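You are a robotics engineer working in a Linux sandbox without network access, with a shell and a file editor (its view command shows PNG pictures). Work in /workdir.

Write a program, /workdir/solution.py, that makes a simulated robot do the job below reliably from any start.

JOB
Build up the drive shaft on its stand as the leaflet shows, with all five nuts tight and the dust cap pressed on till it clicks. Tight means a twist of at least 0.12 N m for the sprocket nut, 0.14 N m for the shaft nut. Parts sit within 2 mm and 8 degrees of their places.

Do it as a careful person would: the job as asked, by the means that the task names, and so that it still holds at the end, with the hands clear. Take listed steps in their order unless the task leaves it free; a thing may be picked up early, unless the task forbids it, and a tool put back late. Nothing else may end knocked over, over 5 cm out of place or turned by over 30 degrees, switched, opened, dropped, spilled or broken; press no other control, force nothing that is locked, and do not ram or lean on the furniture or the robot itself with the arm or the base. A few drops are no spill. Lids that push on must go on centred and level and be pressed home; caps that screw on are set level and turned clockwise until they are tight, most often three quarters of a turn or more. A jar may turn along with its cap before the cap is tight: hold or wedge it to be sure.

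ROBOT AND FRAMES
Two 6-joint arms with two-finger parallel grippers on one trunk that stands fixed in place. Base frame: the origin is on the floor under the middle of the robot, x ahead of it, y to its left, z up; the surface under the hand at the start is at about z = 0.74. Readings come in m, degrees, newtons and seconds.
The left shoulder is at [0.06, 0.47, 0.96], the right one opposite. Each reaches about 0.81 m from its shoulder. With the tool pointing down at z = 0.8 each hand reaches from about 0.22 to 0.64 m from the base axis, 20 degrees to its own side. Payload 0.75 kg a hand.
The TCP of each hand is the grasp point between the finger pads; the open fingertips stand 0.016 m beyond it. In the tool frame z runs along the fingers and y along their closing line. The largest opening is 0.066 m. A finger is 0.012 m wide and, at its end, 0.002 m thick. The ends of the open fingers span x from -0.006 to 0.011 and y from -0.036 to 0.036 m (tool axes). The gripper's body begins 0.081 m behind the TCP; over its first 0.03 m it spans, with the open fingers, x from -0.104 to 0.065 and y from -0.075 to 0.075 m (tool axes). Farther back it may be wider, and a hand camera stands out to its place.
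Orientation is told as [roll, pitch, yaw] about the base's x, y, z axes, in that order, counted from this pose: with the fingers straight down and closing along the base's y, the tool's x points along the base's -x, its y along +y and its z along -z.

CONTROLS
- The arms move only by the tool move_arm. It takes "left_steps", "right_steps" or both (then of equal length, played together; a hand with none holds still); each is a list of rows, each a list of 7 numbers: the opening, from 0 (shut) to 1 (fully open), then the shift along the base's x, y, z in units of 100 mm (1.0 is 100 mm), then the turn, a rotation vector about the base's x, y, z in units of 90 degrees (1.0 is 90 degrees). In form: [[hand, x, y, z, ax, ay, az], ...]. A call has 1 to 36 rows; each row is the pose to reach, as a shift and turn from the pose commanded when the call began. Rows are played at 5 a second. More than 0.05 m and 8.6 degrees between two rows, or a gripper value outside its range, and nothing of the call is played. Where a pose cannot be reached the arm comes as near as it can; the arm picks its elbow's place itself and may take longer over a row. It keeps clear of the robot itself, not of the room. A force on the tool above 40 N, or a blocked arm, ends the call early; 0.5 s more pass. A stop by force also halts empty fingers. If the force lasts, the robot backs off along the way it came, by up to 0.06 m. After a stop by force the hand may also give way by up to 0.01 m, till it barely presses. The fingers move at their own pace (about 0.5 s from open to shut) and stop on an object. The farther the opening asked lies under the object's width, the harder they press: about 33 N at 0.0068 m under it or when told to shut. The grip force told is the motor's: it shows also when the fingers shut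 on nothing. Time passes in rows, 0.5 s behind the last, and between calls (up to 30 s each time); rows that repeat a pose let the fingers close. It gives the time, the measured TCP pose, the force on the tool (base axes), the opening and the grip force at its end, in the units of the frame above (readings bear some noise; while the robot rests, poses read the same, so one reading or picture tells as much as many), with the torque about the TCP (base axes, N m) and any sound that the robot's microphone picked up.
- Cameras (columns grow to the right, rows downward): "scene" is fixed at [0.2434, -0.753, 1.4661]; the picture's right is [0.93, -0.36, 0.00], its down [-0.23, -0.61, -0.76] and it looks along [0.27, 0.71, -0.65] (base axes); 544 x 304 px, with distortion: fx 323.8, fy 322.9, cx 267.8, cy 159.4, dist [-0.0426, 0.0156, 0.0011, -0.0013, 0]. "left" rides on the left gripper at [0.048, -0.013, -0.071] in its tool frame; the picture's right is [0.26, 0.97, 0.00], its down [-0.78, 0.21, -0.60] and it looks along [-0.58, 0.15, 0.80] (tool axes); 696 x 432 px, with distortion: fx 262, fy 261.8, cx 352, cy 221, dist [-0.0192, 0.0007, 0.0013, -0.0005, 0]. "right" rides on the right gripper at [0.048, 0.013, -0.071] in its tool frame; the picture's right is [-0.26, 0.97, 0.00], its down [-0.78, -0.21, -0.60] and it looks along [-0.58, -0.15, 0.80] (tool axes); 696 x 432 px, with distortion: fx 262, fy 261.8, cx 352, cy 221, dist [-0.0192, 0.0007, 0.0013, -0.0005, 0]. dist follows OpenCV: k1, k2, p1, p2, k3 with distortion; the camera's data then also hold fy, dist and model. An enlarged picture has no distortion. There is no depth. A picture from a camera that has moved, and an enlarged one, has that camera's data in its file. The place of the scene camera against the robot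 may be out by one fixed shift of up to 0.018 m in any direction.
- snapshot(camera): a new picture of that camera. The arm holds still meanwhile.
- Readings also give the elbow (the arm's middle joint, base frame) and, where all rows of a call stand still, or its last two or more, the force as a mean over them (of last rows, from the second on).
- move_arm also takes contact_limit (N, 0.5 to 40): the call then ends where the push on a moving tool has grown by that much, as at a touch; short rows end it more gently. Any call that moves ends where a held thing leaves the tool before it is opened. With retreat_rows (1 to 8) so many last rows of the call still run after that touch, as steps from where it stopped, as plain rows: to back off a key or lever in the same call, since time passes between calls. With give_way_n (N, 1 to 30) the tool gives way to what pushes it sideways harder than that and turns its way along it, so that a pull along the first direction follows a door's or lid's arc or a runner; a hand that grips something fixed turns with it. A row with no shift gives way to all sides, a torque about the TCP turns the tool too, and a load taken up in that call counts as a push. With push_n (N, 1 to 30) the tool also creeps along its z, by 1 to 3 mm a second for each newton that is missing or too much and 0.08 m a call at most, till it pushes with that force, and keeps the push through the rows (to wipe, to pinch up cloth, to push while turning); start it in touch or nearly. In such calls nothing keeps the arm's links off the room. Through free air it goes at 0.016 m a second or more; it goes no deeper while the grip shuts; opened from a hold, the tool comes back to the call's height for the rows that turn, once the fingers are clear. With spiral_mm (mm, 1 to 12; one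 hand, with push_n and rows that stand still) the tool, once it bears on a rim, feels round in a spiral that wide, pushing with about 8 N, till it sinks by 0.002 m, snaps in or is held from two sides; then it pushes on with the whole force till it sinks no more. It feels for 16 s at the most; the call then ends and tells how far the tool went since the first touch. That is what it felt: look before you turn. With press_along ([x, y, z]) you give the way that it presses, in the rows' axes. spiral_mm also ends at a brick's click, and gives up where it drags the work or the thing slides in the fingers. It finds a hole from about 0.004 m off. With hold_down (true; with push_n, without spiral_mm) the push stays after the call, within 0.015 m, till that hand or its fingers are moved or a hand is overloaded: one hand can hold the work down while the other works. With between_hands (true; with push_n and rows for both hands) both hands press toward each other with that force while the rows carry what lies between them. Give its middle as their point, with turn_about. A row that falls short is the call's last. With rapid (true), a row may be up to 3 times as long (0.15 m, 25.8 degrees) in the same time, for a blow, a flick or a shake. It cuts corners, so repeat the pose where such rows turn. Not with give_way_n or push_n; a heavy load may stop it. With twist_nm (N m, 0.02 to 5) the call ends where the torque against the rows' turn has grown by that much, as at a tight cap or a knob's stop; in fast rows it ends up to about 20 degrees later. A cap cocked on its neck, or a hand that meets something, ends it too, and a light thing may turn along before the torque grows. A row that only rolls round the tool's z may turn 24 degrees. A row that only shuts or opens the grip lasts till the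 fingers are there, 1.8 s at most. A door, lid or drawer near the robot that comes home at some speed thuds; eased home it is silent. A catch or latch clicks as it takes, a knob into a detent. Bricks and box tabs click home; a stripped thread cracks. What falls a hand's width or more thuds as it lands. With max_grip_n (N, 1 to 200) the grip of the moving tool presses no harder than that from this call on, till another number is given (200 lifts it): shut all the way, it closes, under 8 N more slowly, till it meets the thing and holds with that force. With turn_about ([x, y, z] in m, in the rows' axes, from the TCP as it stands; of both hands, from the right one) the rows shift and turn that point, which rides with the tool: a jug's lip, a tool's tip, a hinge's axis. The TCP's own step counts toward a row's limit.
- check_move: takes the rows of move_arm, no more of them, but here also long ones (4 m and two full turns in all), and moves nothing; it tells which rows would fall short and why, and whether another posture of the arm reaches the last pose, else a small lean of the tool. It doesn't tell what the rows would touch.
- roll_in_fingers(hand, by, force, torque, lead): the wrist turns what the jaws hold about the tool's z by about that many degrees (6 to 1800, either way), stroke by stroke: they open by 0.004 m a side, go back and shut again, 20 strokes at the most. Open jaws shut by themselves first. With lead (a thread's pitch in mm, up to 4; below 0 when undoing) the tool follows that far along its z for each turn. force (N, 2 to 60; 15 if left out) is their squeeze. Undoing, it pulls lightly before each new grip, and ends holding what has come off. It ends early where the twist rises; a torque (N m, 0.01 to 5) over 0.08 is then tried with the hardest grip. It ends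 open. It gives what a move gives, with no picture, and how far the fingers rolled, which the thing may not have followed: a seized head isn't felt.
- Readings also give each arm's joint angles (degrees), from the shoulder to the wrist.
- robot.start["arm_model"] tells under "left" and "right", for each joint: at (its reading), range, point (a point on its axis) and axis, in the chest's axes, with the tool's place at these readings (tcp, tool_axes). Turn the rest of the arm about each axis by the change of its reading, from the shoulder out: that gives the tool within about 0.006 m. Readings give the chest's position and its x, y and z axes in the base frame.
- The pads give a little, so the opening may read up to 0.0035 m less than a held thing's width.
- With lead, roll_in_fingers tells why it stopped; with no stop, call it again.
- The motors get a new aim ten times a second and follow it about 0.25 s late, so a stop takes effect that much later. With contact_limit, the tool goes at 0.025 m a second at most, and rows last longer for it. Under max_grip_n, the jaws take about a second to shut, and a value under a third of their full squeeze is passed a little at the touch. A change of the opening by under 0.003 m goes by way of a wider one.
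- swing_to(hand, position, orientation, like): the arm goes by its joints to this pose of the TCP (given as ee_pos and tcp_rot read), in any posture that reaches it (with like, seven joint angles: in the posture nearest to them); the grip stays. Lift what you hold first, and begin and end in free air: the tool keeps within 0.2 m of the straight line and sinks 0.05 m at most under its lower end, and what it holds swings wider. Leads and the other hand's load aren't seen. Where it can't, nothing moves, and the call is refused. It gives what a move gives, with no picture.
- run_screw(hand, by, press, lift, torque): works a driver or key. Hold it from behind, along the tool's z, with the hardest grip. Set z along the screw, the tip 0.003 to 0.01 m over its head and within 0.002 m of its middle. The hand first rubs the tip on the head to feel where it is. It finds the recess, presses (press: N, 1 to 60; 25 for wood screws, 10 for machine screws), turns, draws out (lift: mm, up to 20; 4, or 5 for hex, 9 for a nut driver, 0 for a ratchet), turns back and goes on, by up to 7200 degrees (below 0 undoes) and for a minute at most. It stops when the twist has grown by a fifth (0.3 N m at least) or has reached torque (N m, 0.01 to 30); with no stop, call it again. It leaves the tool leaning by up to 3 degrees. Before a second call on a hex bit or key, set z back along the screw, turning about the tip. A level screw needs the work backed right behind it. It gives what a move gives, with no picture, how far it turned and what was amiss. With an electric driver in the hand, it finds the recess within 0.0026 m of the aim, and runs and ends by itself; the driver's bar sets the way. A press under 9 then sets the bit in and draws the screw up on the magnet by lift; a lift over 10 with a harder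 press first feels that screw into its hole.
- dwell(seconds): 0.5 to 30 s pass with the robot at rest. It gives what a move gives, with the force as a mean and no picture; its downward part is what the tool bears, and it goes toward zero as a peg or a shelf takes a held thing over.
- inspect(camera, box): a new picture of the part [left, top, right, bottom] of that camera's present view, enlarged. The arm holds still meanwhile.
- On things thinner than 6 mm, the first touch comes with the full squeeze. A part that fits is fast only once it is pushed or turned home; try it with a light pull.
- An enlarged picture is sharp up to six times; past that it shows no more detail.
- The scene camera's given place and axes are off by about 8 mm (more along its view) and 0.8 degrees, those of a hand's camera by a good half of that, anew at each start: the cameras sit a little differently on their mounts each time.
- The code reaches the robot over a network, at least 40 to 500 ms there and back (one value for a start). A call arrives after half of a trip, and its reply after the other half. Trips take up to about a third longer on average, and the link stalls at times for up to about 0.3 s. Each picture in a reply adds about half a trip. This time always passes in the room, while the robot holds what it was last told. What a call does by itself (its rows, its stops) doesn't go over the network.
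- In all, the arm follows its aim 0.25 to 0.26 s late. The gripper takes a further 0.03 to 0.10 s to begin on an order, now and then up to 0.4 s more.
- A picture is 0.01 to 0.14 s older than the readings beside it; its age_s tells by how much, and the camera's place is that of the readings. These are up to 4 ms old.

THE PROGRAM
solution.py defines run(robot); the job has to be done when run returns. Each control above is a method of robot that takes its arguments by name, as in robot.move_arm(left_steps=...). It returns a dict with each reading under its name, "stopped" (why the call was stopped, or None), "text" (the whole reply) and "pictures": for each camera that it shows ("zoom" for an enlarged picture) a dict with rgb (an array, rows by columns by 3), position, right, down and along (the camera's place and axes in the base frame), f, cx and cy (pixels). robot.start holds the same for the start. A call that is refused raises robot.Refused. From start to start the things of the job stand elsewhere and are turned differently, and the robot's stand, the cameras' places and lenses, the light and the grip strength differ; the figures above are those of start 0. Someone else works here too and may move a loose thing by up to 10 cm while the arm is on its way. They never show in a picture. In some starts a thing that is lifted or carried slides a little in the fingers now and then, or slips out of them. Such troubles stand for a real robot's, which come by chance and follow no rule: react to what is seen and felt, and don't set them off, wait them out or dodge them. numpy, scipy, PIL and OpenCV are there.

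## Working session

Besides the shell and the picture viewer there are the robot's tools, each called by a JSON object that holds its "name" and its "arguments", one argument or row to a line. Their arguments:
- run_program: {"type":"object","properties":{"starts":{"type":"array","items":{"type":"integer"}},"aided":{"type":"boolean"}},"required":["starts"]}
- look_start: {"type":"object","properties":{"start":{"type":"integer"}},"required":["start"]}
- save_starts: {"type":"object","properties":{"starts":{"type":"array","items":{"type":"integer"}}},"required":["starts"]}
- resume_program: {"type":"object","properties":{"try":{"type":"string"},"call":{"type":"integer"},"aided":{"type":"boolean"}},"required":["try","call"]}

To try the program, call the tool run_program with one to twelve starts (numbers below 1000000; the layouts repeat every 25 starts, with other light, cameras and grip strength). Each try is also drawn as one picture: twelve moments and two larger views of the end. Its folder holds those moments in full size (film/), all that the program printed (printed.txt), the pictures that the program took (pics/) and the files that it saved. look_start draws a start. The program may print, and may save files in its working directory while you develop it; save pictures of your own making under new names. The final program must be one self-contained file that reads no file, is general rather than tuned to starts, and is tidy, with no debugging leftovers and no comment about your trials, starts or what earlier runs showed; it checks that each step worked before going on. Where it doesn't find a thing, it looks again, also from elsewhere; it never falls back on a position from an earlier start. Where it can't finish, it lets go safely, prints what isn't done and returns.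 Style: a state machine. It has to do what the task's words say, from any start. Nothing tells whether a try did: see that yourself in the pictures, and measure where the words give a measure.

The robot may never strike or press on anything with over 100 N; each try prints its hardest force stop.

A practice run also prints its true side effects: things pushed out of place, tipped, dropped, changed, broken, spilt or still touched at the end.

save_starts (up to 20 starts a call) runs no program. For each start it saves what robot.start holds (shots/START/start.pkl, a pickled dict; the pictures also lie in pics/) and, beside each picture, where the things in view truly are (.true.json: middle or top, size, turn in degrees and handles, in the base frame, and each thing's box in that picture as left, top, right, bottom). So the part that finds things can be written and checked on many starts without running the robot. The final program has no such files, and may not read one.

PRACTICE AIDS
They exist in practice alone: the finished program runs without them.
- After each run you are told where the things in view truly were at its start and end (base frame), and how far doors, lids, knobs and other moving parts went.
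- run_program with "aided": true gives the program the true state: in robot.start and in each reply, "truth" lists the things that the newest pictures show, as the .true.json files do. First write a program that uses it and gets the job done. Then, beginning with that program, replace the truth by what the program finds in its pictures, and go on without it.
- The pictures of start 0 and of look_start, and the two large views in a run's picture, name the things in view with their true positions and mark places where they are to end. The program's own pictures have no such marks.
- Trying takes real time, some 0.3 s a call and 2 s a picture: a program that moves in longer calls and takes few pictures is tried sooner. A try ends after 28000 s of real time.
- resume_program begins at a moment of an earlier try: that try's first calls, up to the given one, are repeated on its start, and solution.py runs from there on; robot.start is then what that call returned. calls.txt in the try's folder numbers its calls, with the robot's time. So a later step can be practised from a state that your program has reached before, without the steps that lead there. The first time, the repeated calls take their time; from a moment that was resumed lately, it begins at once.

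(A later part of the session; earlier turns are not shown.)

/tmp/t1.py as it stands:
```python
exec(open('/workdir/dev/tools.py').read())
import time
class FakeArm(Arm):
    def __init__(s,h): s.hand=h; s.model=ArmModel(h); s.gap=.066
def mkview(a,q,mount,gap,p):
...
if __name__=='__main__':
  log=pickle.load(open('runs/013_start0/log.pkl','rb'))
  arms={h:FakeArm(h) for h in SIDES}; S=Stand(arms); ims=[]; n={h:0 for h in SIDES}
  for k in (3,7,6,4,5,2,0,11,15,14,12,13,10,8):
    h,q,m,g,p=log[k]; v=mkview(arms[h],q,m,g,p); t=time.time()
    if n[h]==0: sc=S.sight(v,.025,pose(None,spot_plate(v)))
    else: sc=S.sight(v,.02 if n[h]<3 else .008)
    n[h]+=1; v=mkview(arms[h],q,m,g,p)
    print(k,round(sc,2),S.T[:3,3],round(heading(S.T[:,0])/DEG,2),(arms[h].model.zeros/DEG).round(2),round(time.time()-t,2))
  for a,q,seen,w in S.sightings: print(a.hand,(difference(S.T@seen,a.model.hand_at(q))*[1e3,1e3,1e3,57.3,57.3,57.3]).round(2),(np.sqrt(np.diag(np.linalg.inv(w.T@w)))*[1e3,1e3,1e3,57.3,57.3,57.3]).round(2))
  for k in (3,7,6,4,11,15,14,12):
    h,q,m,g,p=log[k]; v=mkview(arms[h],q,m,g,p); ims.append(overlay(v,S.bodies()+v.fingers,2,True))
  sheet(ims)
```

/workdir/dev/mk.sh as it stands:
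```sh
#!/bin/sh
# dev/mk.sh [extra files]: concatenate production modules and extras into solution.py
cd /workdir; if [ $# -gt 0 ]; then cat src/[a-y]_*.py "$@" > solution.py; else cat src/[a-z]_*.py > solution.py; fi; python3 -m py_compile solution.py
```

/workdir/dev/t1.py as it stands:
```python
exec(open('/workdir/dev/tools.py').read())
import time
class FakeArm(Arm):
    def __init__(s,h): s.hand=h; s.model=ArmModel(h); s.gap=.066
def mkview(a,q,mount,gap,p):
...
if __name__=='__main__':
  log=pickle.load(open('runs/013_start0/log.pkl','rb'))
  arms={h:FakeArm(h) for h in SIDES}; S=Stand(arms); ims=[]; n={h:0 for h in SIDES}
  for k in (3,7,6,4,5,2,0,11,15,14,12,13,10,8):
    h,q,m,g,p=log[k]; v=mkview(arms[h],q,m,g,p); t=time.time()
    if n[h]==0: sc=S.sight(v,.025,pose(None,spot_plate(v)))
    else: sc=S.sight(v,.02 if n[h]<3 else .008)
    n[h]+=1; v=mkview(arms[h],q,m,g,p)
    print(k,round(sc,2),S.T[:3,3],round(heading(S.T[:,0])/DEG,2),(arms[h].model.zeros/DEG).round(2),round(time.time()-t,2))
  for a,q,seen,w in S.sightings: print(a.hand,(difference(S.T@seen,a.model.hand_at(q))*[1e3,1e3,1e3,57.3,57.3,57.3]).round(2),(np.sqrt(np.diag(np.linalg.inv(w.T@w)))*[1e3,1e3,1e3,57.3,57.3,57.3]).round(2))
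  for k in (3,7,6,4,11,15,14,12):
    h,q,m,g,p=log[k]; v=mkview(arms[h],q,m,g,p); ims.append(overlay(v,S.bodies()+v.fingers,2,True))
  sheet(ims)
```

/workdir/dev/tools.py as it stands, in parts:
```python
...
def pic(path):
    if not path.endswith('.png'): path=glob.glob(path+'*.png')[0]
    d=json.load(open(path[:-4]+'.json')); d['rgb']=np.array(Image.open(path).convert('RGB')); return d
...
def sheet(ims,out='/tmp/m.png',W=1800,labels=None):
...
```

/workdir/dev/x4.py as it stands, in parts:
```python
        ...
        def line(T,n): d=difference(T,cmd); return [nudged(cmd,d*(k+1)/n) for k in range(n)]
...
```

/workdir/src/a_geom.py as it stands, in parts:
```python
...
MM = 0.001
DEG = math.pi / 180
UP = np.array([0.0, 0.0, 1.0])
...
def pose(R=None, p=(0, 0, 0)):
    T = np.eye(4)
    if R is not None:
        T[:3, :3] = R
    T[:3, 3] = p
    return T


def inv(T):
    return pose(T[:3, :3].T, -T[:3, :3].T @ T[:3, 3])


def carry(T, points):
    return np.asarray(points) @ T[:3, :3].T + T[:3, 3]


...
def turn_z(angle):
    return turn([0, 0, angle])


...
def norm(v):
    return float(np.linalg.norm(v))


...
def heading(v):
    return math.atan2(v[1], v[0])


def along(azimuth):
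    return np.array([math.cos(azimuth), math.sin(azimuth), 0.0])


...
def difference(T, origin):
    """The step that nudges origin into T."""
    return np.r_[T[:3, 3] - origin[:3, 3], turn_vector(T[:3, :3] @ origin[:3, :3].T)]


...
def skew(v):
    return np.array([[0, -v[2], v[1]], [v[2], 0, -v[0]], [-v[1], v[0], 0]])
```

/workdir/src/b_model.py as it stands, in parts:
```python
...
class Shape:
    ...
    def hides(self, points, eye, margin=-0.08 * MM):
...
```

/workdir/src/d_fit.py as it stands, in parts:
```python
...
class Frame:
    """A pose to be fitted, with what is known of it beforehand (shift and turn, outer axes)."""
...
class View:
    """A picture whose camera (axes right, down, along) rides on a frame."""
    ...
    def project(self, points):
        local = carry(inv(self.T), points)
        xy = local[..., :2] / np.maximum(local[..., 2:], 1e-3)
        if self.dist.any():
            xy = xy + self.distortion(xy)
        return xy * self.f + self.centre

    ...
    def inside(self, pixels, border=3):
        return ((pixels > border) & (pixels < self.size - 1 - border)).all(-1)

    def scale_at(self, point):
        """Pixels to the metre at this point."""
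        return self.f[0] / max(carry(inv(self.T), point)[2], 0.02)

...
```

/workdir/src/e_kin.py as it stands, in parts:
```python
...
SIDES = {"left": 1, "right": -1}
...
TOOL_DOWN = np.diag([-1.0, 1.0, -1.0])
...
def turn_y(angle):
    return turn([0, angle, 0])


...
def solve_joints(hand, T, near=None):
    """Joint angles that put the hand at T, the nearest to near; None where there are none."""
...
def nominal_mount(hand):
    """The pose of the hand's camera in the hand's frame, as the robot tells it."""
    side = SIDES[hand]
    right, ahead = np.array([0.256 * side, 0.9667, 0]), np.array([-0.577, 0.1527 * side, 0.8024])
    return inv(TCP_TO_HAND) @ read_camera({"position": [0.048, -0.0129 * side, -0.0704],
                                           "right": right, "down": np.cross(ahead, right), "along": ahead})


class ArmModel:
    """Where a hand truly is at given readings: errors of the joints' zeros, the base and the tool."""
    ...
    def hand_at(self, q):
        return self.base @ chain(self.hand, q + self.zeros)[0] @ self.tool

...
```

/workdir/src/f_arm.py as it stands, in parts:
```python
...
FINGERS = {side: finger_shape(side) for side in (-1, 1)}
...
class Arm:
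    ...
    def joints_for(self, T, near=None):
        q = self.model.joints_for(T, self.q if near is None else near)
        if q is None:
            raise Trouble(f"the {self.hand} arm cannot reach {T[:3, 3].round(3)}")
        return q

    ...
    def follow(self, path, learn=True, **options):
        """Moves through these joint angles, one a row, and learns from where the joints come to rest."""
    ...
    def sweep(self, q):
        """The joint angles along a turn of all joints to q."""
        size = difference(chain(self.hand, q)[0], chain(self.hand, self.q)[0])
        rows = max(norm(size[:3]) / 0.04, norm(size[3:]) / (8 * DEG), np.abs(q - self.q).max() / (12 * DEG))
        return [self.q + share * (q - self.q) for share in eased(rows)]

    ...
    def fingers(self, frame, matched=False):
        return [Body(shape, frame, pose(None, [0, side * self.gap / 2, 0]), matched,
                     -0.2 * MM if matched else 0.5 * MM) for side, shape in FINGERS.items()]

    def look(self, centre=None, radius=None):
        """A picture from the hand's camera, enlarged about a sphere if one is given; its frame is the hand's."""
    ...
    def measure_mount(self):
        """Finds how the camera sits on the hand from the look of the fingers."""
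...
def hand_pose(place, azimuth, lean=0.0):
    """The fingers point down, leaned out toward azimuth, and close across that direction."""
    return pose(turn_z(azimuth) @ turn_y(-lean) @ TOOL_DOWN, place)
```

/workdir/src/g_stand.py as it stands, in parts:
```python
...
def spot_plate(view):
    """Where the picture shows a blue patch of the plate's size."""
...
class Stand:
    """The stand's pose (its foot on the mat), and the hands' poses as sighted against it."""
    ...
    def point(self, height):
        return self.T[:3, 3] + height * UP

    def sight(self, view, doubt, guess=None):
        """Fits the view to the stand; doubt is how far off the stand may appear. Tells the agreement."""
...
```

View /tmp/m.png

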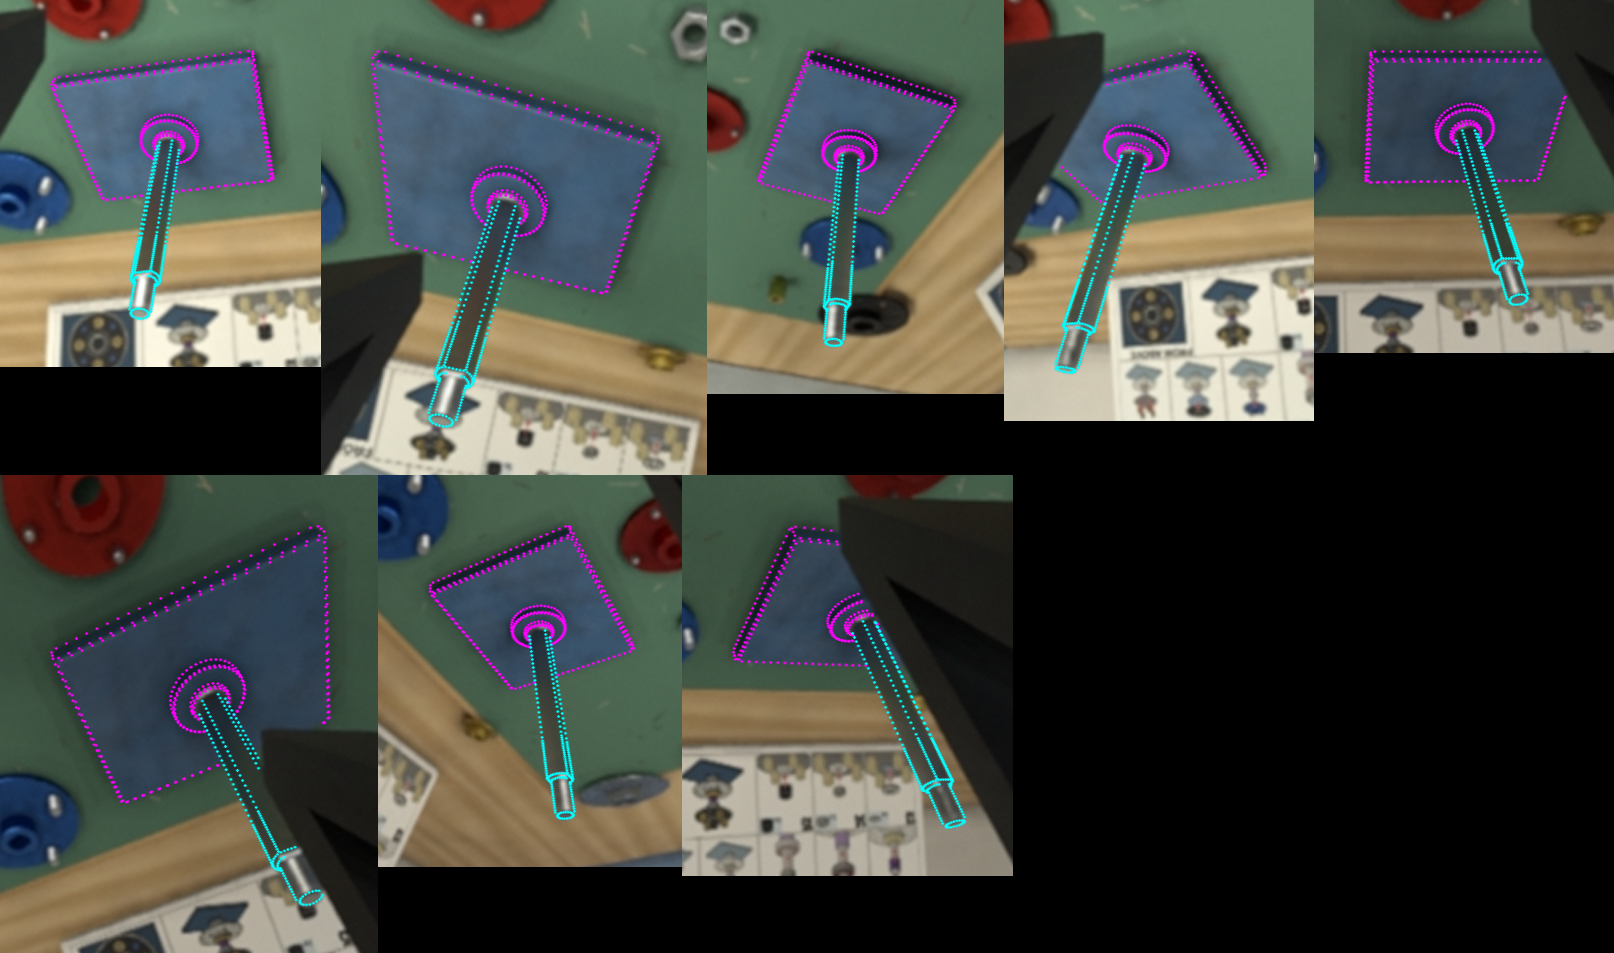

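```bash
cd /workdir && cat > /tmp/d1.py <<'E'
exec(open('/workdir/dev/tools.py').read())
rng=np.random.default_rng(1); h='left'; M=nominal_mount(h)
def view_pose(hand,target,az,dip,roll,dist,pitch=0):
    R=turn_z(az)@turn_y(-(math.pi/2-dip-35*DEG+pitch))@TOOL_DOWN@turn_z(roll)
    eye=target-dist*(along(az)*math.cos(dip)-UP*math.sin(dip))
    return pose(R,eye-R@nominal_mount(hand)[:3,3])
def Jerr(q):
    T0=ArmModel(h).hand_at(q); J=np.zeros((6,18))
    for k in range(18):
        e=np.zeros(18); e[k]=ArmModel.SPREAD[k]*1e-3; J[:,k]=difference(ArmModel(h,e).hand_at(q),T0)/1e-3
    return J,T0
stands=[np.array(s) for s in ((.49,-.11,.751),(.555,-.11,.751),(.49,.11,.751),(.555,.11,.751),(.52,0,.751))]
pic0=pic('runs/013_start0/pics/007_left.png')
C=[]
pts=np.array([[x,y,.012] for x in(-.06,0,.06) for y in (-.075,0,.075)]+[[0,0,z] for z in (.03,.06,.1,.14,.17)])
while len(C)<500:
    az=rng.uniform(-110,30); dip=rng.uniform(15,70); roll=rng.uniform(-60,60); dist=rng.uniform(.2,.34); pitch=rng.uniform(-5,25)
    az,dip,roll,pitch=[5*round(v/5) for v in (az,dip,roll,pitch)]; dist=round(dist,2)
    ok=True
    for s in stands:
        T=view_pose(h,s+.07*UP,az*DEG,dip*DEG,roll*DEG,dist,pitch*DEG); q=solve_joints(h,T)
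        if q is None or abs(q[4])<18*DEG or q[2]<35*DEG or abs(q[3])>110*DEG: ok=False;break
        body=carry(T,[[x,y,z] for x in(-.107,.062) for y in (-.075,.075) for z in (-.1,-.16)]+[[0,.04,0],[0,-.04,0]])
        if body[:,2].min()<.86 or body[:,0].max()>.63 or np.linalg.norm(body[:,:2]-s[:2],axis=1)[body[:,2]<.98].min(initial=1)<.085: ok=False;break
    if not ok: continue
    v=View(pic0,Frame(T),M); P=pts+s; vis=v.inside(v.project(P),8)
    for sd,sh in FINGERS.items():
        B=inv(T@pose(None,[0,sd*.033,0])); vis&=~sh.hides(carry(B,P),carry(B,v.T[:3,3]),.003)
    if vis.mean()<.85 or not vis[-1]: continue
    J,T0=Jerr(q); Js=np.zeros((6,3)); Js[0,0]=Js[1,1]=1; Js[:3,2]=np.cross(UP,T0[:3,3]-s); Js[5,2]=1
    lever=np.eye(6); lever[:3,3:]=-skew(T0[:3,3]-s-.05*UP); cov=lever@np.diag(np.r_[[.0002]*3,[.5*DEG*dist]*3]**2)@lever.T+np.diag([.5*MM]*3+[.1*DEG]*3)**2
    A=np.linalg.inv(np.linalg.cholesky(cov))@np.c_[J,Js]; C.append(((az,dip,roll,dist,pitch),q,A.T@A))
tests=[]
for _ in range(150):
    near=rng.random()<.6
    T=hand_pose([.52,0,rng.uniform(.78,.95)],rng.uniform(-90,0)*DEG,rng.uniform(25,45)*DEG) if near else hand_pose([rng.uniform(.26,.7),rng.uniform(0,.45),.76],rng.uniform(-70,40)*DEG,rng.uniform(0,35)*DEG)
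    q=solve_joints(h,T)
    if q is None: continue
    J,T0=Jerr(q); Js=np.zeros((6,3))
    if near: Js[0,0]=Js[1,1]=1
    tests.append(np.c_[J,Js]*np.array([1e3]*3+[57.3*4]*3)[:,None])
W=sum(t.T@t for t in tests)/len(tests); H0=np.diag(np.r_[np.ones(18),1/.008**2,1/.008**2,1/(1*DEG)**2])
def cost(sel): return np.trace(W@np.linalg.inv(H0+sum(C[k][2] for k in sel)))
for n in (4,5,6,8):
    sel=list(range(n))
    for it in range(3):
        for i in range(n): sel[i]=min(range(len(C)),key=lambda k:cost(sel[:i]+[k]+sel[i+1:]))
    print(n,cost(sel)**.5)
    if n==6:
        for k in sorted(sel,key=lambda k:C[k][0][0]): print(C[k][0],(C[k][1]/DEG).round())
E
python3 /tmp/d1.py
```

```text
4 3.9775832303253376
5 3.939320421330295
6 3.90199900161251
(-85, 25, 25, 0.24, 0) [-28.  33.  80. -31.  53.  98.]
(-65, 20, -10, 0.32, 25) [-19.  11. 123.  85. -39. -66.]
(-50, 45, -60, 0.28, 0) [-38.  22.  81.  -2.  67. -47.]
(-15, 25, -55, 0.27, 15) [ -65.   17.  113.   65.   37. -155.]
(-15, 30, 35, 0.32, 0) [-67.  21.  88.  23.  57. -27.]
(-5, 15, 35, 0.3, 20) [-80.  34.  92.  72.  62. -81.]
8 3.8593170387031948
```

```bash
cd /workdir && sed -i 's/    if near: Js\[0,0\]=Js\[1,1\]=1/    Js[0,0]=Js[1,1]=1; Js[:3,2]=np.cross(UP,T0[:3,3]-stands[-1]); Js[5,2]=1/; s/if n==6:/if n in (5,6):/' /tmp/d1.py && python3 /tmp/d1.py
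```

```text
4 1.3632802414705798
5 1.1973148049447262
(-80, 15, -10, 0.32, 20) [-10.  27. 103. -77.  57. 111.]
(-60, 30, 20, 0.23, -5) [-40.  28.  86.  -9.  47.  45.]
(-50, 45, -60, 0.28, 0) [-38.  22.  81.  -2.  67. -47.]
(-25, 15, 30, 0.33, 25) [-76.  13. 128. -76. -46.  72.]
(-5, 20, -10, 0.21, 15) [ -65.   34.   89.   64.   48. -112.]
6 1.0992195378200036
(-85, 25, 25, 0.24, 0) [-28.  33.  80. -31.  53.  98.]
(-80, 15, -10, 0.32, 20) [-10.  27. 103. -77.  57. 111.]
(-50, 45, -60, 0.28, 0) [-38.  22.  81.  -2.  67. -47.]
(-25, 15, 30, 0.33, 25) [-76.  13. 128. -76. -46.  72.]
(-15, 30, 35, 0.32, 0) [-67.  21.  88.  23.  57. -27.]
(-5, 20, -10, 0.21, 15) [ -65.   34.   89.   64.   48. -112.]
8 0.9468655734184669
```

```bash
cd /workdir && sed -i 's/abs(q\[4\])<18\*DEG/q[4]<22*DEG/; s/while len(C)<500/while len(C)<900/' /tmp/d1.py && python3 /tmp/d1.py
```

```text
4 1.3290802885486284
5 1.1993956561930177
(-80, 15, -10, 0.32, 20) [-10.  27. 103. -77.  57. 111.]
(-65, 30, 0, 0.21, 0) [-37.  32.  81. -16.  46.  38.]
(-50, 45, -60, 0.28, 0) [-38.  22.  81.  -2.  67. -47.]
(-25, 30, 60, 0.33, 15) [-69.  11. 106.  43.  41. -12.]
(-5, 20, -10, 0.21, 15) [ -65.   34.   89.   64.   48. -112.]
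6 1.0927095074264424
(-85, 25, 25, 0.24, 0) [-28.  33.  80. -31.  53.  98.]
(-75, 20, -15, 0.26, 20) [-20.  27. 101. -76.  43.  95.]
(-65, 30, 0, 0.21, 0) [-37.  32.  81. -16.  46.  38.]
(-50, 45, -60, 0.28, 0) [-38.  22.  81.  -2.  67. -47.]
(-5, 15, 35, 0.31, 10) [-79.  32.  90.  60.  58. -73.]
(-5, 20, -10, 0.21, 15) [ -65.   34.   89.   64.   48. -112.]
8 0.956447056294474
```

```bash
cd /workdir && cat >> src/f_arm.py <<'E'


def viewing_pose(arm, target, azimuth, dip, distance, roll=0.0, raised=0.0):
    """A pose of the hand whose camera sees target from this direction, raised above the picture's middle."""
    R = hand_pose(target, azimuth, 55 * DEG - dip + raised)[:3, :3] @ turn_z(roll)
    eye = target - distance * (along(azimuth) * math.cos(dip) - UP * math.sin(dip))
    return pose(R, eye - R @ arm.mount[:3, 3])
E
cat > dev/x5.py <<'E'
import pickle
GAUGING=[(-65,30,.21,0,0),(-80,15,.32,-10,20),(-50,45,.28,-60,0),(-25,30,.33,60,15),(-5,20,.21,-10,15)]
def run(robot):
    arms={h:Arm(robot,h) for h in SIDES}; log=[]; S=Stand(arms)
    def at(h,x,y,z,az,lean): return hand_pose([x,y*SIDES[h],z],az*DEG*SIDES[h],lean*DEG)
    def go(a,T): return a.follow(a.sweep(a.joints_for(T)))
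    def keep(v,tag): log.append((v.arm.hand,v.q,v.arm.mount,v.arm.gap,v.picture,tag)); return v
    for h,o in (('left','right'),('right','left')):
        a=arms[h]; b=arms[o]; go(b,at(o,.3,.45,1.03,0,0)); sd=SIDES[h]
        go(a,at(h,.33,.36,1.0,-15,0)); a.measure_mount(); keep(a.look(),'wide')
        go(a,at(h,.30,.10,1.0,-20,0)); v=keep(a.look(),'wide'); sc=[S.sight(v,.025,pose(None,spot_plate(v)))]
        for k,(az,dip,d,roll,up) in enumerate(GAUGING):
            go(a,viewing_pose(a,S.point(.07),az*DEG*sd,dip*DEG,d,roll*DEG*sd,-up*DEG))
            v=keep(a.look(S.point(.06),.115 if k>1 else .125),'gauge'); sc.append(S.sight(v,.02 if k<2 else .008))
        print(h,np.round(sc,2),S.T[:3,3].round(4),round(heading(S.T[:,0])/DEG,2),(a.model.zeros/DEG).round(2))
    for a,q,seen,w in S.sightings: print(a.hand,(difference(S.T@seen,a.model.hand_at(q))*[1e3,1e3,1e3,57.3,57.3,57.3]).round(2))
    L,R=arms['left'],arms['right']
    if S.T[0,3]<.51:
        go(R,at('right',.3,.45,1.03,0,0)); c=np.array([.34,.1,.99]); go(R,viewing_pose(R,c,85*DEG,15*DEG,.3))
        for az in (-60,0,30,120):
            go(L,hand_pose(c-.1*UP,az*DEG,0)); v=keep(R.look(),('body',L.q,L.T))
    pickle.dump((log,{h:a.model.errors for h,a in arms.items()},S.T),open('log.pkl','wb'))
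E
python3 - <<'E'
exec(open('/workdir/dev/t1.py').read().split("if __name__")[0])
a=FakeArm('left'); a.mount=nominal_mount('left')
for az,dip,d,roll,up in [(-65,30,.21,0,0),(-80,15,.32,-10,20),(-50,45,.28,-60,0),(-25,30,.33,60,15),(-5,20,.21,-10,15)]:
    T=viewing_pose(a,np.array([.52,0,.821]),az*DEG,dip*DEG,d,roll*DEG,-up*DEG); print(T[:3,3],(solve_joints('left',T)/DEG).round(), (T@a.mount)[:3,2])
a=FakeArm('right'); a.mount=nominal_mount('right'); c=np.array([.34,.1,.99]); T=viewing_pose(a,c,85*DEG,15*DEG,.3); print(T[:3,3],solve_joints('right',T)/DEG)
for az in (-60,0,30,120): print(solve_joints('left',hand_pose(c-.1*UP,az*DEG,0)))
E
```

```text
[0.488 0.1   0.865] [-37.  32.  81. -16.  46.  38.] [ 0.503 -0.717 -0.483]
[0.499 0.24  0.835] [-21.  29.  92. -22.  51.  62.] [ 0.383 -0.728 -0.569]
[0.444 0.16  0.934] [-38.  22.  81.  -2.  67. -47.] [ 0.63   0.146 -0.763]
[0.291 0.071 0.905] [-63.  19.  92.   7.  62.  19.] [ 0.323 -0.618 -0.717]
[0.394 0.032 0.824] [-59.  39.  76.  20.  54. -74.] [ 0.802  0.181 -0.569]
[ 0.336 -0.099  1.029] [ 41.605  -0.116 102.159  34.121  51.93  -58.592]
[-0.924  0.447  1.453  0.     1.241  0.123]
[-0.917  0.443  1.46   0.     1.239 -0.917]
[-0.916  0.437  1.469  0.     1.235 -1.439]
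[-0.922  0.425  1.489  0.     1.227 -3.016]
```

```bash
cd /workdir && sed -i 's/,-up\*DEG/,up*DEG/' dev/x5.py && dev/mk.sh dev/x5.py
```

```text
(no output)
```

{"name": "run_program", "arguments": {
  "starts": [0,1,4]
}}

```text
start 0: the program ran to its end; ended at 87 s after 46 calls; force stops 0; side effects: none; picture: runs/015_start0/film.png
truly, at the start (base frame, m): ball bearing middle [0.277, 0.015, 0.752], turned 47.0 degrees; short spacer middle [0.377, 0.263, 0.757], turned -17.0 degrees; red disc hub middle [0.377, -0.018, 0.762], turned 9.0 degrees; brake disc middle [0.543, 0.387, 0.756], turned 122.0 degrees; clamp plate middle [0.635, 0.153, 0.755], turned -107.0 degrees; long spacer middle [0.393, 0.385, 0.756], turned 50.0 degrees; ball bearing middle [0.285, 0.303, 0.755], turned -113.0 degrees; short spacer middle [0.434, 0.325, 0.757], turned 99.0 degrees; blue sprocket hub middle [0.55, -0.144, 0.762], turned -71.0 degrees; chain sprocket middle [0.629, -0.291, 0.758], turned 164.0 degrees; shaft washer middle [0.34, -0.159, 0.76], turned -99.0 degrees; sprocket nut middle [0.277, -0.254, 0.752], turned -132.0 degrees; sprocket nut middle [0.295, 0.082, 0.763], turned 171.0 degrees; sprocket nut middle [0.507, -0.248, 0.763], turned 159.0 degrees; sprocket nut middle [0.413, -0.396, 0.752], turned -13.0 degrees; shaft nut middle [0.386, 0.086, 0.756], turned 10.0 degrees
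truly, at the end (base frame, m): ball bearing middle [0.277, 0.015, 0.752], turned 47.0 degrees; short spacer middle [0.377, 0.263, 0.757], turned -17.0 degrees; red disc hub middle [0.377, -0.018, 0.762], turned 9.0 degrees; brake disc middle [0.543, 0.387, 0.756], turned 122.0 degrees; clamp plate middle [0.635, 0.153, 0.755], turned -107.0 degrees; long spacer middle [0.393, 0.385, 0.756], turned 50.0 degrees; ball bearing middle [0.285, 0.303, 0.755], turned -113.0 degrees; short spacer middle [0.434, 0.325, 0.757], turned 99.0 degrees; blue sprocket hub middle [0.55, -0.144, 0.762], turned -71.0 degrees; chain sprocket middle [0.629, -0.291, 0.758], turned 164.0 degrees; shaft washer middle [0.34, -0.159, 0.76], turned -99.0 degrees; sprocket nut middle [0.277, -0.254, 0.752], turned -132.0 degrees; sprocket nut middle [0.295, 0.082, 0.763], turned 171.0 degrees; sprocket nut middle [0.507, -0.248, 0.763], turned 159.0 degrees; sprocket nut middle [0.413, -0.396, 0.752], turned -13.0 degrees; shaft nut middle [0.386, 0.086, 0.756], turned 10.0 degrees
left [0.4  0.38 0.35 0.43 0.42 0.38] [0.5054 0.0132 0.751 ] 0.23 [-0.04  0.33  0.16  1.44 -1.01  2.21]
right [0.38 0.38 0.34 0.45 0.37 0.39] [0.5079 0.0157 0.751 ] 0.52 [ 0.65  0.48 -0.44 -0.65 -3.27  4.29]
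left [ 2.18 -0.84  0.35  0.13  0.32  0.05]
left [ 0.09 -0.2  -0.15 -0.1  -0.03  0.05]
left [ 0.14  0.44 -0.09 -0.08 -0.   -0.06]
left [-0.59 -0.14 -0.17 -0.01 -0.05  0.1 ]
left [-0.47  0.46 -0.46  0.02 -0.14 -0.  ]
left [-0.16  0.11 -0.09 -0.02 -0.09 -0.12]
right [ 0.86  1.84  2.16 -0.26  0.48 -0.36]
right [ 0.19  0.29 -0.21  0.17 -0.07 -0.07]
right [ 0.02 -0.4  -0.37  0.02 -0.01  0.1 ]
right [ 0.33  0.5  -0.01 -0.05 -0.    0.07]
right [-0.46 -0.35 -0.3   0.01 -0.09  0.02]
right [-0.08 -0.28 -0.35  0.   -0.22 -0.01]

start 1: the program ran to its end; ended at 85 s after 46 calls; force stops 0; side effects: none; picture: runs/015_start1/film.png
truly, at the start (base frame, m): ball bearing middle [0.644, 0.163, 0.752], turned 20.0 degrees; short spacer middle [0.638, 0.247, 0.752], turned -53.0 degrees; red disc hub middle [0.545, 0.261, 0.762], turned -66.0 degrees; brake disc middle [0.584, 0.44, 0.758], turned 42.0 degrees; clamp plate middle [0.282, 0.149, 0.754], turned -166.0 degrees; long spacer middle [0.319, 0.237, 0.762], turned 161.0 degrees; ball bearing middle [0.338, 0.345, 0.757], turned -149.0 degrees; short spacer middle [0.446, 0.25, 0.757], turned 123.0 degrees; blue sprocket hub middle [0.607, -0.052, 0.762], turned 102.0 degrees; chain sprocket middle [0.591, -0.239, 0.758], turned 54.0 degrees; shaft washer middle [0.34, -0.059, 0.76], turned -99.0 degrees; sprocket nut middle [0.641, 0.06, 0.752], turned 99.0 degrees; sprocket nut middle [0.379, 0.11, 0.763], turned -96.0 degrees; sprocket nut middle [0.447, -0.129, 0.763], turned -73.0 degrees; sprocket nut middle [0.389, 0.012, 0.763], turned 102.0 degrees; shaft nut middle [0.283, -0.149, 0.751], turned 35.0 degrees
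truly, at the end (base frame, m): ball bearing middle [0.644, 0.163, 0.752], turned 20.0 degrees; short spacer middle [0.638, 0.247, 0.752], turned -53.0 degrees; red disc hub middle [0.545, 0.261, 0.762], turned -66.0 degrees; brake disc middle [0.584, 0.44, 0.758], turned 42.0 degrees; clamp plate middle [0.282, 0.149, 0.754], turned -166.0 degrees; long spacer middle [0.319, 0.237, 0.762], turned 161.0 degrees; ball bearing middle [0.338, 0.345, 0.757], turned -149.0 degrees; short spacer middle [0.446, 0.25, 0.757], turned 123.0 degrees; blue sprocket hub middle [0.607, -0.052, 0.762], turned 102.0 degrees; chain sprocket middle [0.591, -0.239, 0.758], turned 54.0 degrees; shaft washer middle [0.34, -0.059, 0.76], turned -99.0 degrees; sprocket nut middle [0.641, 0.06, 0.752], turned 99.0 degrees; sprocket nut middle [0.379, 0.11, 0.763], turned -96.0 degrees; sprocket nut middle [0.389, 0.012, 0.763], turned 102.0 degrees; shaft nut middle [0.283, -0.149, 0.751], turned 35.0 degrees; dust cap middle [0.47, -0.088, 0.762], turned 76.0 degrees
left [0.42 0.45 0.42 0.51 0.5  0.42] [0.4961 0.0979 0.751 ] -1.0 [-0.07  0.53 -0.03 -3.1  -0.78 -3.55]
right [0.39 0.36 0.36 0.45 0.39 0.38] [0.5036 0.1123 0.751 ] 0.11 [-1.21  0.01 -0.24  4.02 -0.59 -6.71]
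left [ 0.98 -0.92 -1.11  0.17  0.03  0.16]
left [-0.03  0.15 -0.57 -0.34 -0.22 -0.04]
left [ 0.4   0.62 -0.16 -0.16  0.1  -0.07]
left [-0.29  0.39  0.1  -0.08 -0.04 -0.05]
left [-0.82  0.82 -0.78 -0.03 -0.28 -0.07]
left [ 0.08  0.14  0.06 -0.06 -0.   -0.19]
right [ 2.75  1.48  1.71 -0.32  0.47  0.11]
right [-0.    0.01 -0.52  0.13 -0.08 -0.03]
right [-0.22 -0.08  0.38 -0.03 -0.   -0.06]
right [ 0.69  0.02 -0.66  0.06 -0.04  0.14]
right [-0.2  -1.19  0.21  0.05 -0.05  0.13]
right [-0.44 -0.19  0.02  0.   -0.08  0.07]

start 4: the program ran to its end; ended at 76 s after 46 calls; force stops 0; side effects: none; picture: runs/015_start4/film.png
truly, at the start (base frame, m): ball bearing middle [0.425, 0.11, 0.757], turned 180.0 degrees; short spacer middle [0.384, -0.152, 0.757], turned -42.0 degrees; red disc hub middle [0.629, 0.172, 0.762], turned -169.0 degrees; brake disc middle [0.599, 0.306, 0.758], turned -24.0 degrees; clamp plate middle [0.634, -0.081, 0.755], turned -114.0 degrees; long spacer middle [0.413, 0.341, 0.753], turned 178.0 degrees; ball bearing middle [0.282, 0.27, 0.754], turned -94.0 degrees; short spacer middle [0.334, -0.035, 0.757], turned 72.0 degrees; blue sprocket hub middle [0.536, -0.21, 0.762], turned -172.0 degrees; chain sprocket middle [0.522, -0.373, 0.758], turned -29.0 degrees; shaft washer middle [0.34, -0.209, 0.76], turned -99.0 degrees; sprocket nut middle [0.336, -0.136, 0.763], turned 94.0 degrees; sprocket nut middle [0.488, 0.062, 0.763], turned 174.0 degrees; sprocket nut middle [0.277, -0.052, 0.752], turned 140.0 degrees; sprocket nut middle [0.275, -0.148, 0.752], turned -73.0 degrees; shaft nut middle [0.279, -0.186, 0.745], turned 117.0 degrees
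truly, at the end (base frame, m): ball bearing middle [0.425, 0.11, 0.757], turned 180.0 degrees; short spacer middle [0.384, -0.152, 0.757], turned -42.0 degrees; red disc hub middle [0.629, 0.172, 0.762], turned -169.0 degrees; brake disc middle [0.599, 0.306, 0.758], turned -24.0 degrees; clamp plate middle [0.634, -0.081, 0.755], turned -114.0 degrees; long spacer middle [0.413, 0.341, 0.753], turned 178.0 degrees; ball bearing middle [0.282, 0.27, 0.754], turned -94.0 degrees; short spacer middle [0.334, -0.035, 0.757], turned 72.0 degrees; blue sprocket hub middle [0.536, -0.21, 0.762], turned -172.0 degrees; chain sprocket middle [0.522, -0.373, 0.758], turned -29.0 degrees; shaft washer middle [0.34, -0.209, 0.76], turned -99.0 degrees; sprocket nut middle [0.336, -0.136, 0.763], turned 94.0 degrees; sprocket nut middle [0.488, 0.062, 0.763], turned 174.0 degrees; sprocket nut middle [0.277, -0.052, 0.752], turned 140.0 degrees; sprocket nut middle [0.275, -0.148, 0.752], turned -73.0 degrees; shaft nut middle [0.279, -0.186, 0.745], turned 117.0 degrees
left [0.39 0.41 0.36 0.46 0.45 0.4 ] [ 0.5177 -0.0243  0.751 ] 1.43 [-0.1   0.59 -0.44  4.94 -0.72 -4.53]
right [0.37 0.46 0.42 0.5  0.45 0.42] [ 0.5005 -0.039   0.751 ] -0.49 [-1.09  0.25 -0.03  2.36  1.39  1.73]
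left [ 2.75 -2.82  7.5   0.62  1.11  0.15]
left [ 0.28  0.09 -0.65 -0.2  -0.12  0.02]
left [-0.29  0.02  0.82  0.14  0.07  0.07]
left [-0.19  0.13 -1.04 -0.07 -0.15 -0.09]
left [-0.7   0.32 -0.72  0.   -0.21  0.05]
left [-0.05  0.37 -0.2  -0.09 -0.12 -0.1 ]
right [ 2.33 -1.02 -0.07 -0.    0.22  0.28]
right [-0.19  0.19 -0.14  0.11 -0.09 -0.16]
right [ 0.38 -0.2   0.04  0.02  0.01  0.11]
right [ 0.08 -0.03 -0.72  0.15 -0.03  0.07]
right [-0.41 -0.45 -0.25 -0.03 -0.12 -0.01]
right [-0.43  0.17 -0.3  -0.04 -0.22 -0.04]
```

```bash
cd /workdir && cat >> dev/tools.py <<'E'
class FakeArm(Arm):
    def __init__(s,h,errors=None): s.hand=h; s.model=ArmModel(h) if errors is None else ArmModel(h,errors); s.gap=.066; s.mount=s.told_mount=nominal_mount(h); s.q=np.array([0,0,1.4,0,1.5,0])
def mkview(a,q,mount,gap,p):
    a.q=q; a.gap=gap; a.mount=mount; v=View(p,Frame(a.T),mount); v.arm,v.q,v.fingers,v.picture=a,q,a.fingers(v.frame),p; return v
E
cat > /tmp/t2.py <<'E'
exec(open('/workdir/dev/tools.py').read())
log,err,ST=pickle.load(open('runs/015_start1/log.pkl','rb')); arms={h:FakeArm(h,e) for h,e in err.items()}; ims=[]
for h,q,m,g,p,tag in log:
    if tag[0]!='body': continue
    v=mkview(arms[h],q,m,g,p); T=tag[2]; im=cv2.resize(np.clip((v.rgb/255.)**.55*255,0,255).astype(np.uint8),None,fx=2,fy=2,interpolation=cv2.INTER_CUBIC)
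    def L(a,b,c):
        a,b=(v.project(carry(T,np.array([a,b])*MM))*2+.5).round().astype(int); cv2.line(im,tuple(a),tuple(b),c,1,cv2.LINE_AA)
    for z in (0,-50,-99,-129,-160,-218):
        L([-110,0,z],[70,0,z],(255,0,0)); L([0,-80,z],[0,80,z],(0,255,0))
        for x in (-100,-50,50): L([x,0,z-3],[x,0,z+3],(255,0,0))
        for y in (-75,-50,50,75): L([0,y,z-3],[0,y,z+3],(0,255,0))
    L([0,0,0],[0,0,-218],(255,255,0)); ims.append(im[:,300:1100])
sheet(ims,W=1600)
E
python3 /tmp/t2.py
```

```text
(no output)
```

View /tmp/m.png

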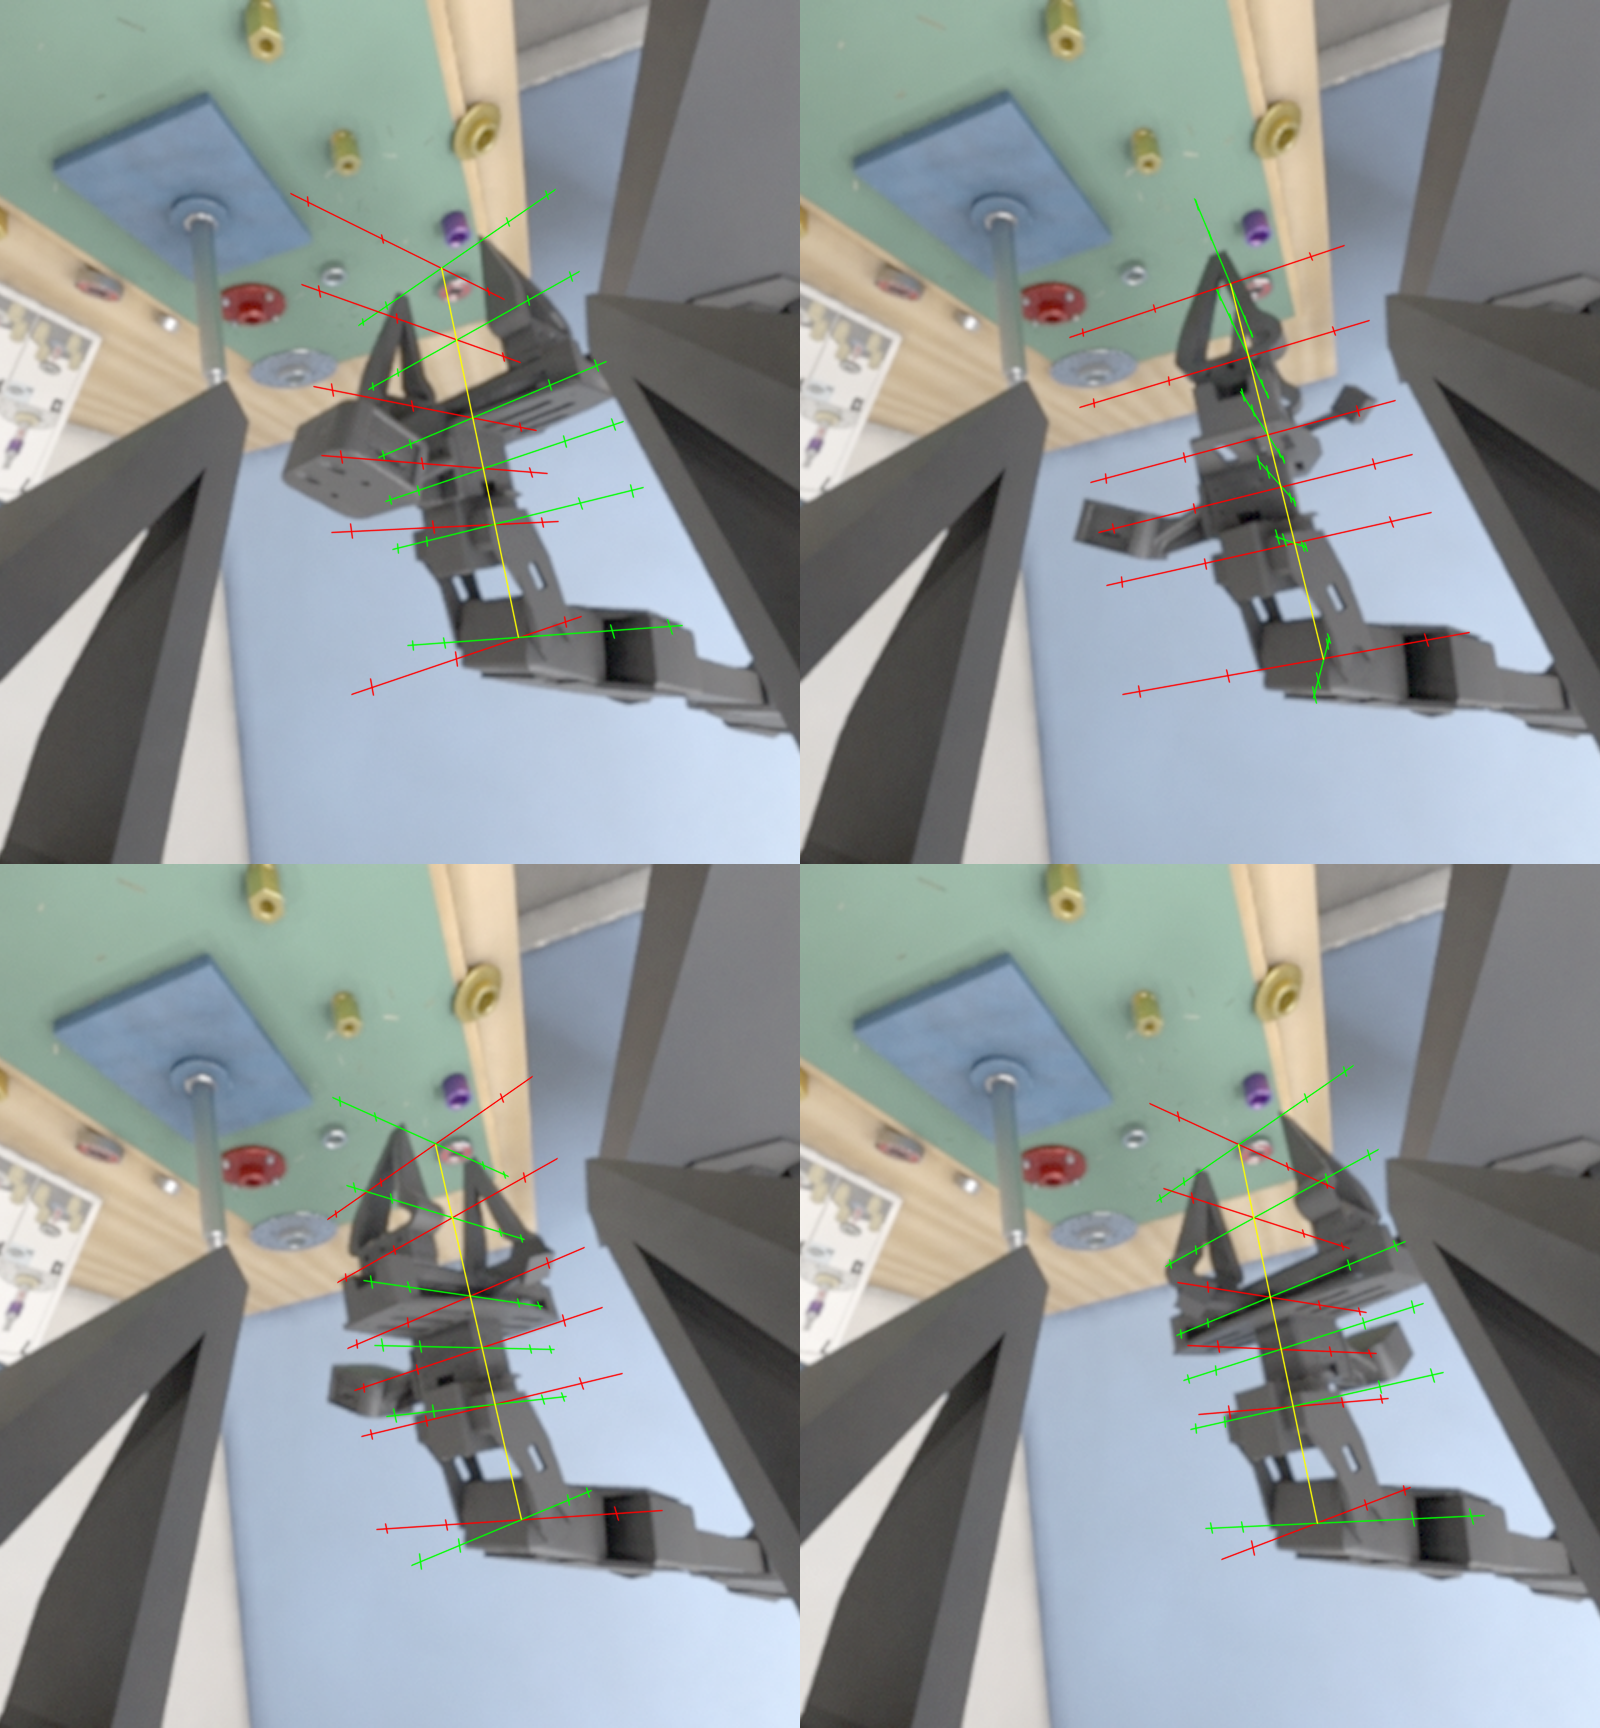

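```bash
cd /workdir && cat > /tmp/t3.py <<'E'
exec(open('/workdir/dev/tools.py').read())
ims=[]
for s in (0,1,4):
  log,err,ST=pickle.load(open(f'runs/015_start{s}/log.pkl','rb')); arms={h:FakeArm(h,e) for h,e in err.items()}
  G=[l for l in log if l[5]=='gauge']
  for k in (0,4,5,9):
    v=mkview(arms[G[k][0]],*G[k][1:5]); 
    for z,r in ((.155,.022),):
        c=v.project(ST[:3,3]+z*UP); w=r*v.scale_at(ST[:3,3]+z*UP); M=np.array([[200/w,0,200-c[0]*200/w],[0,200/w,200-c[1]*200/w]])
        ims.append(cv2.warpAffine(v.rgb,M,(400,400),flags=cv2.INTER_CUBIC))
sheet(ims,W=1600)
E
python3 /tmp/t3.py
```

```text
(no output)
```

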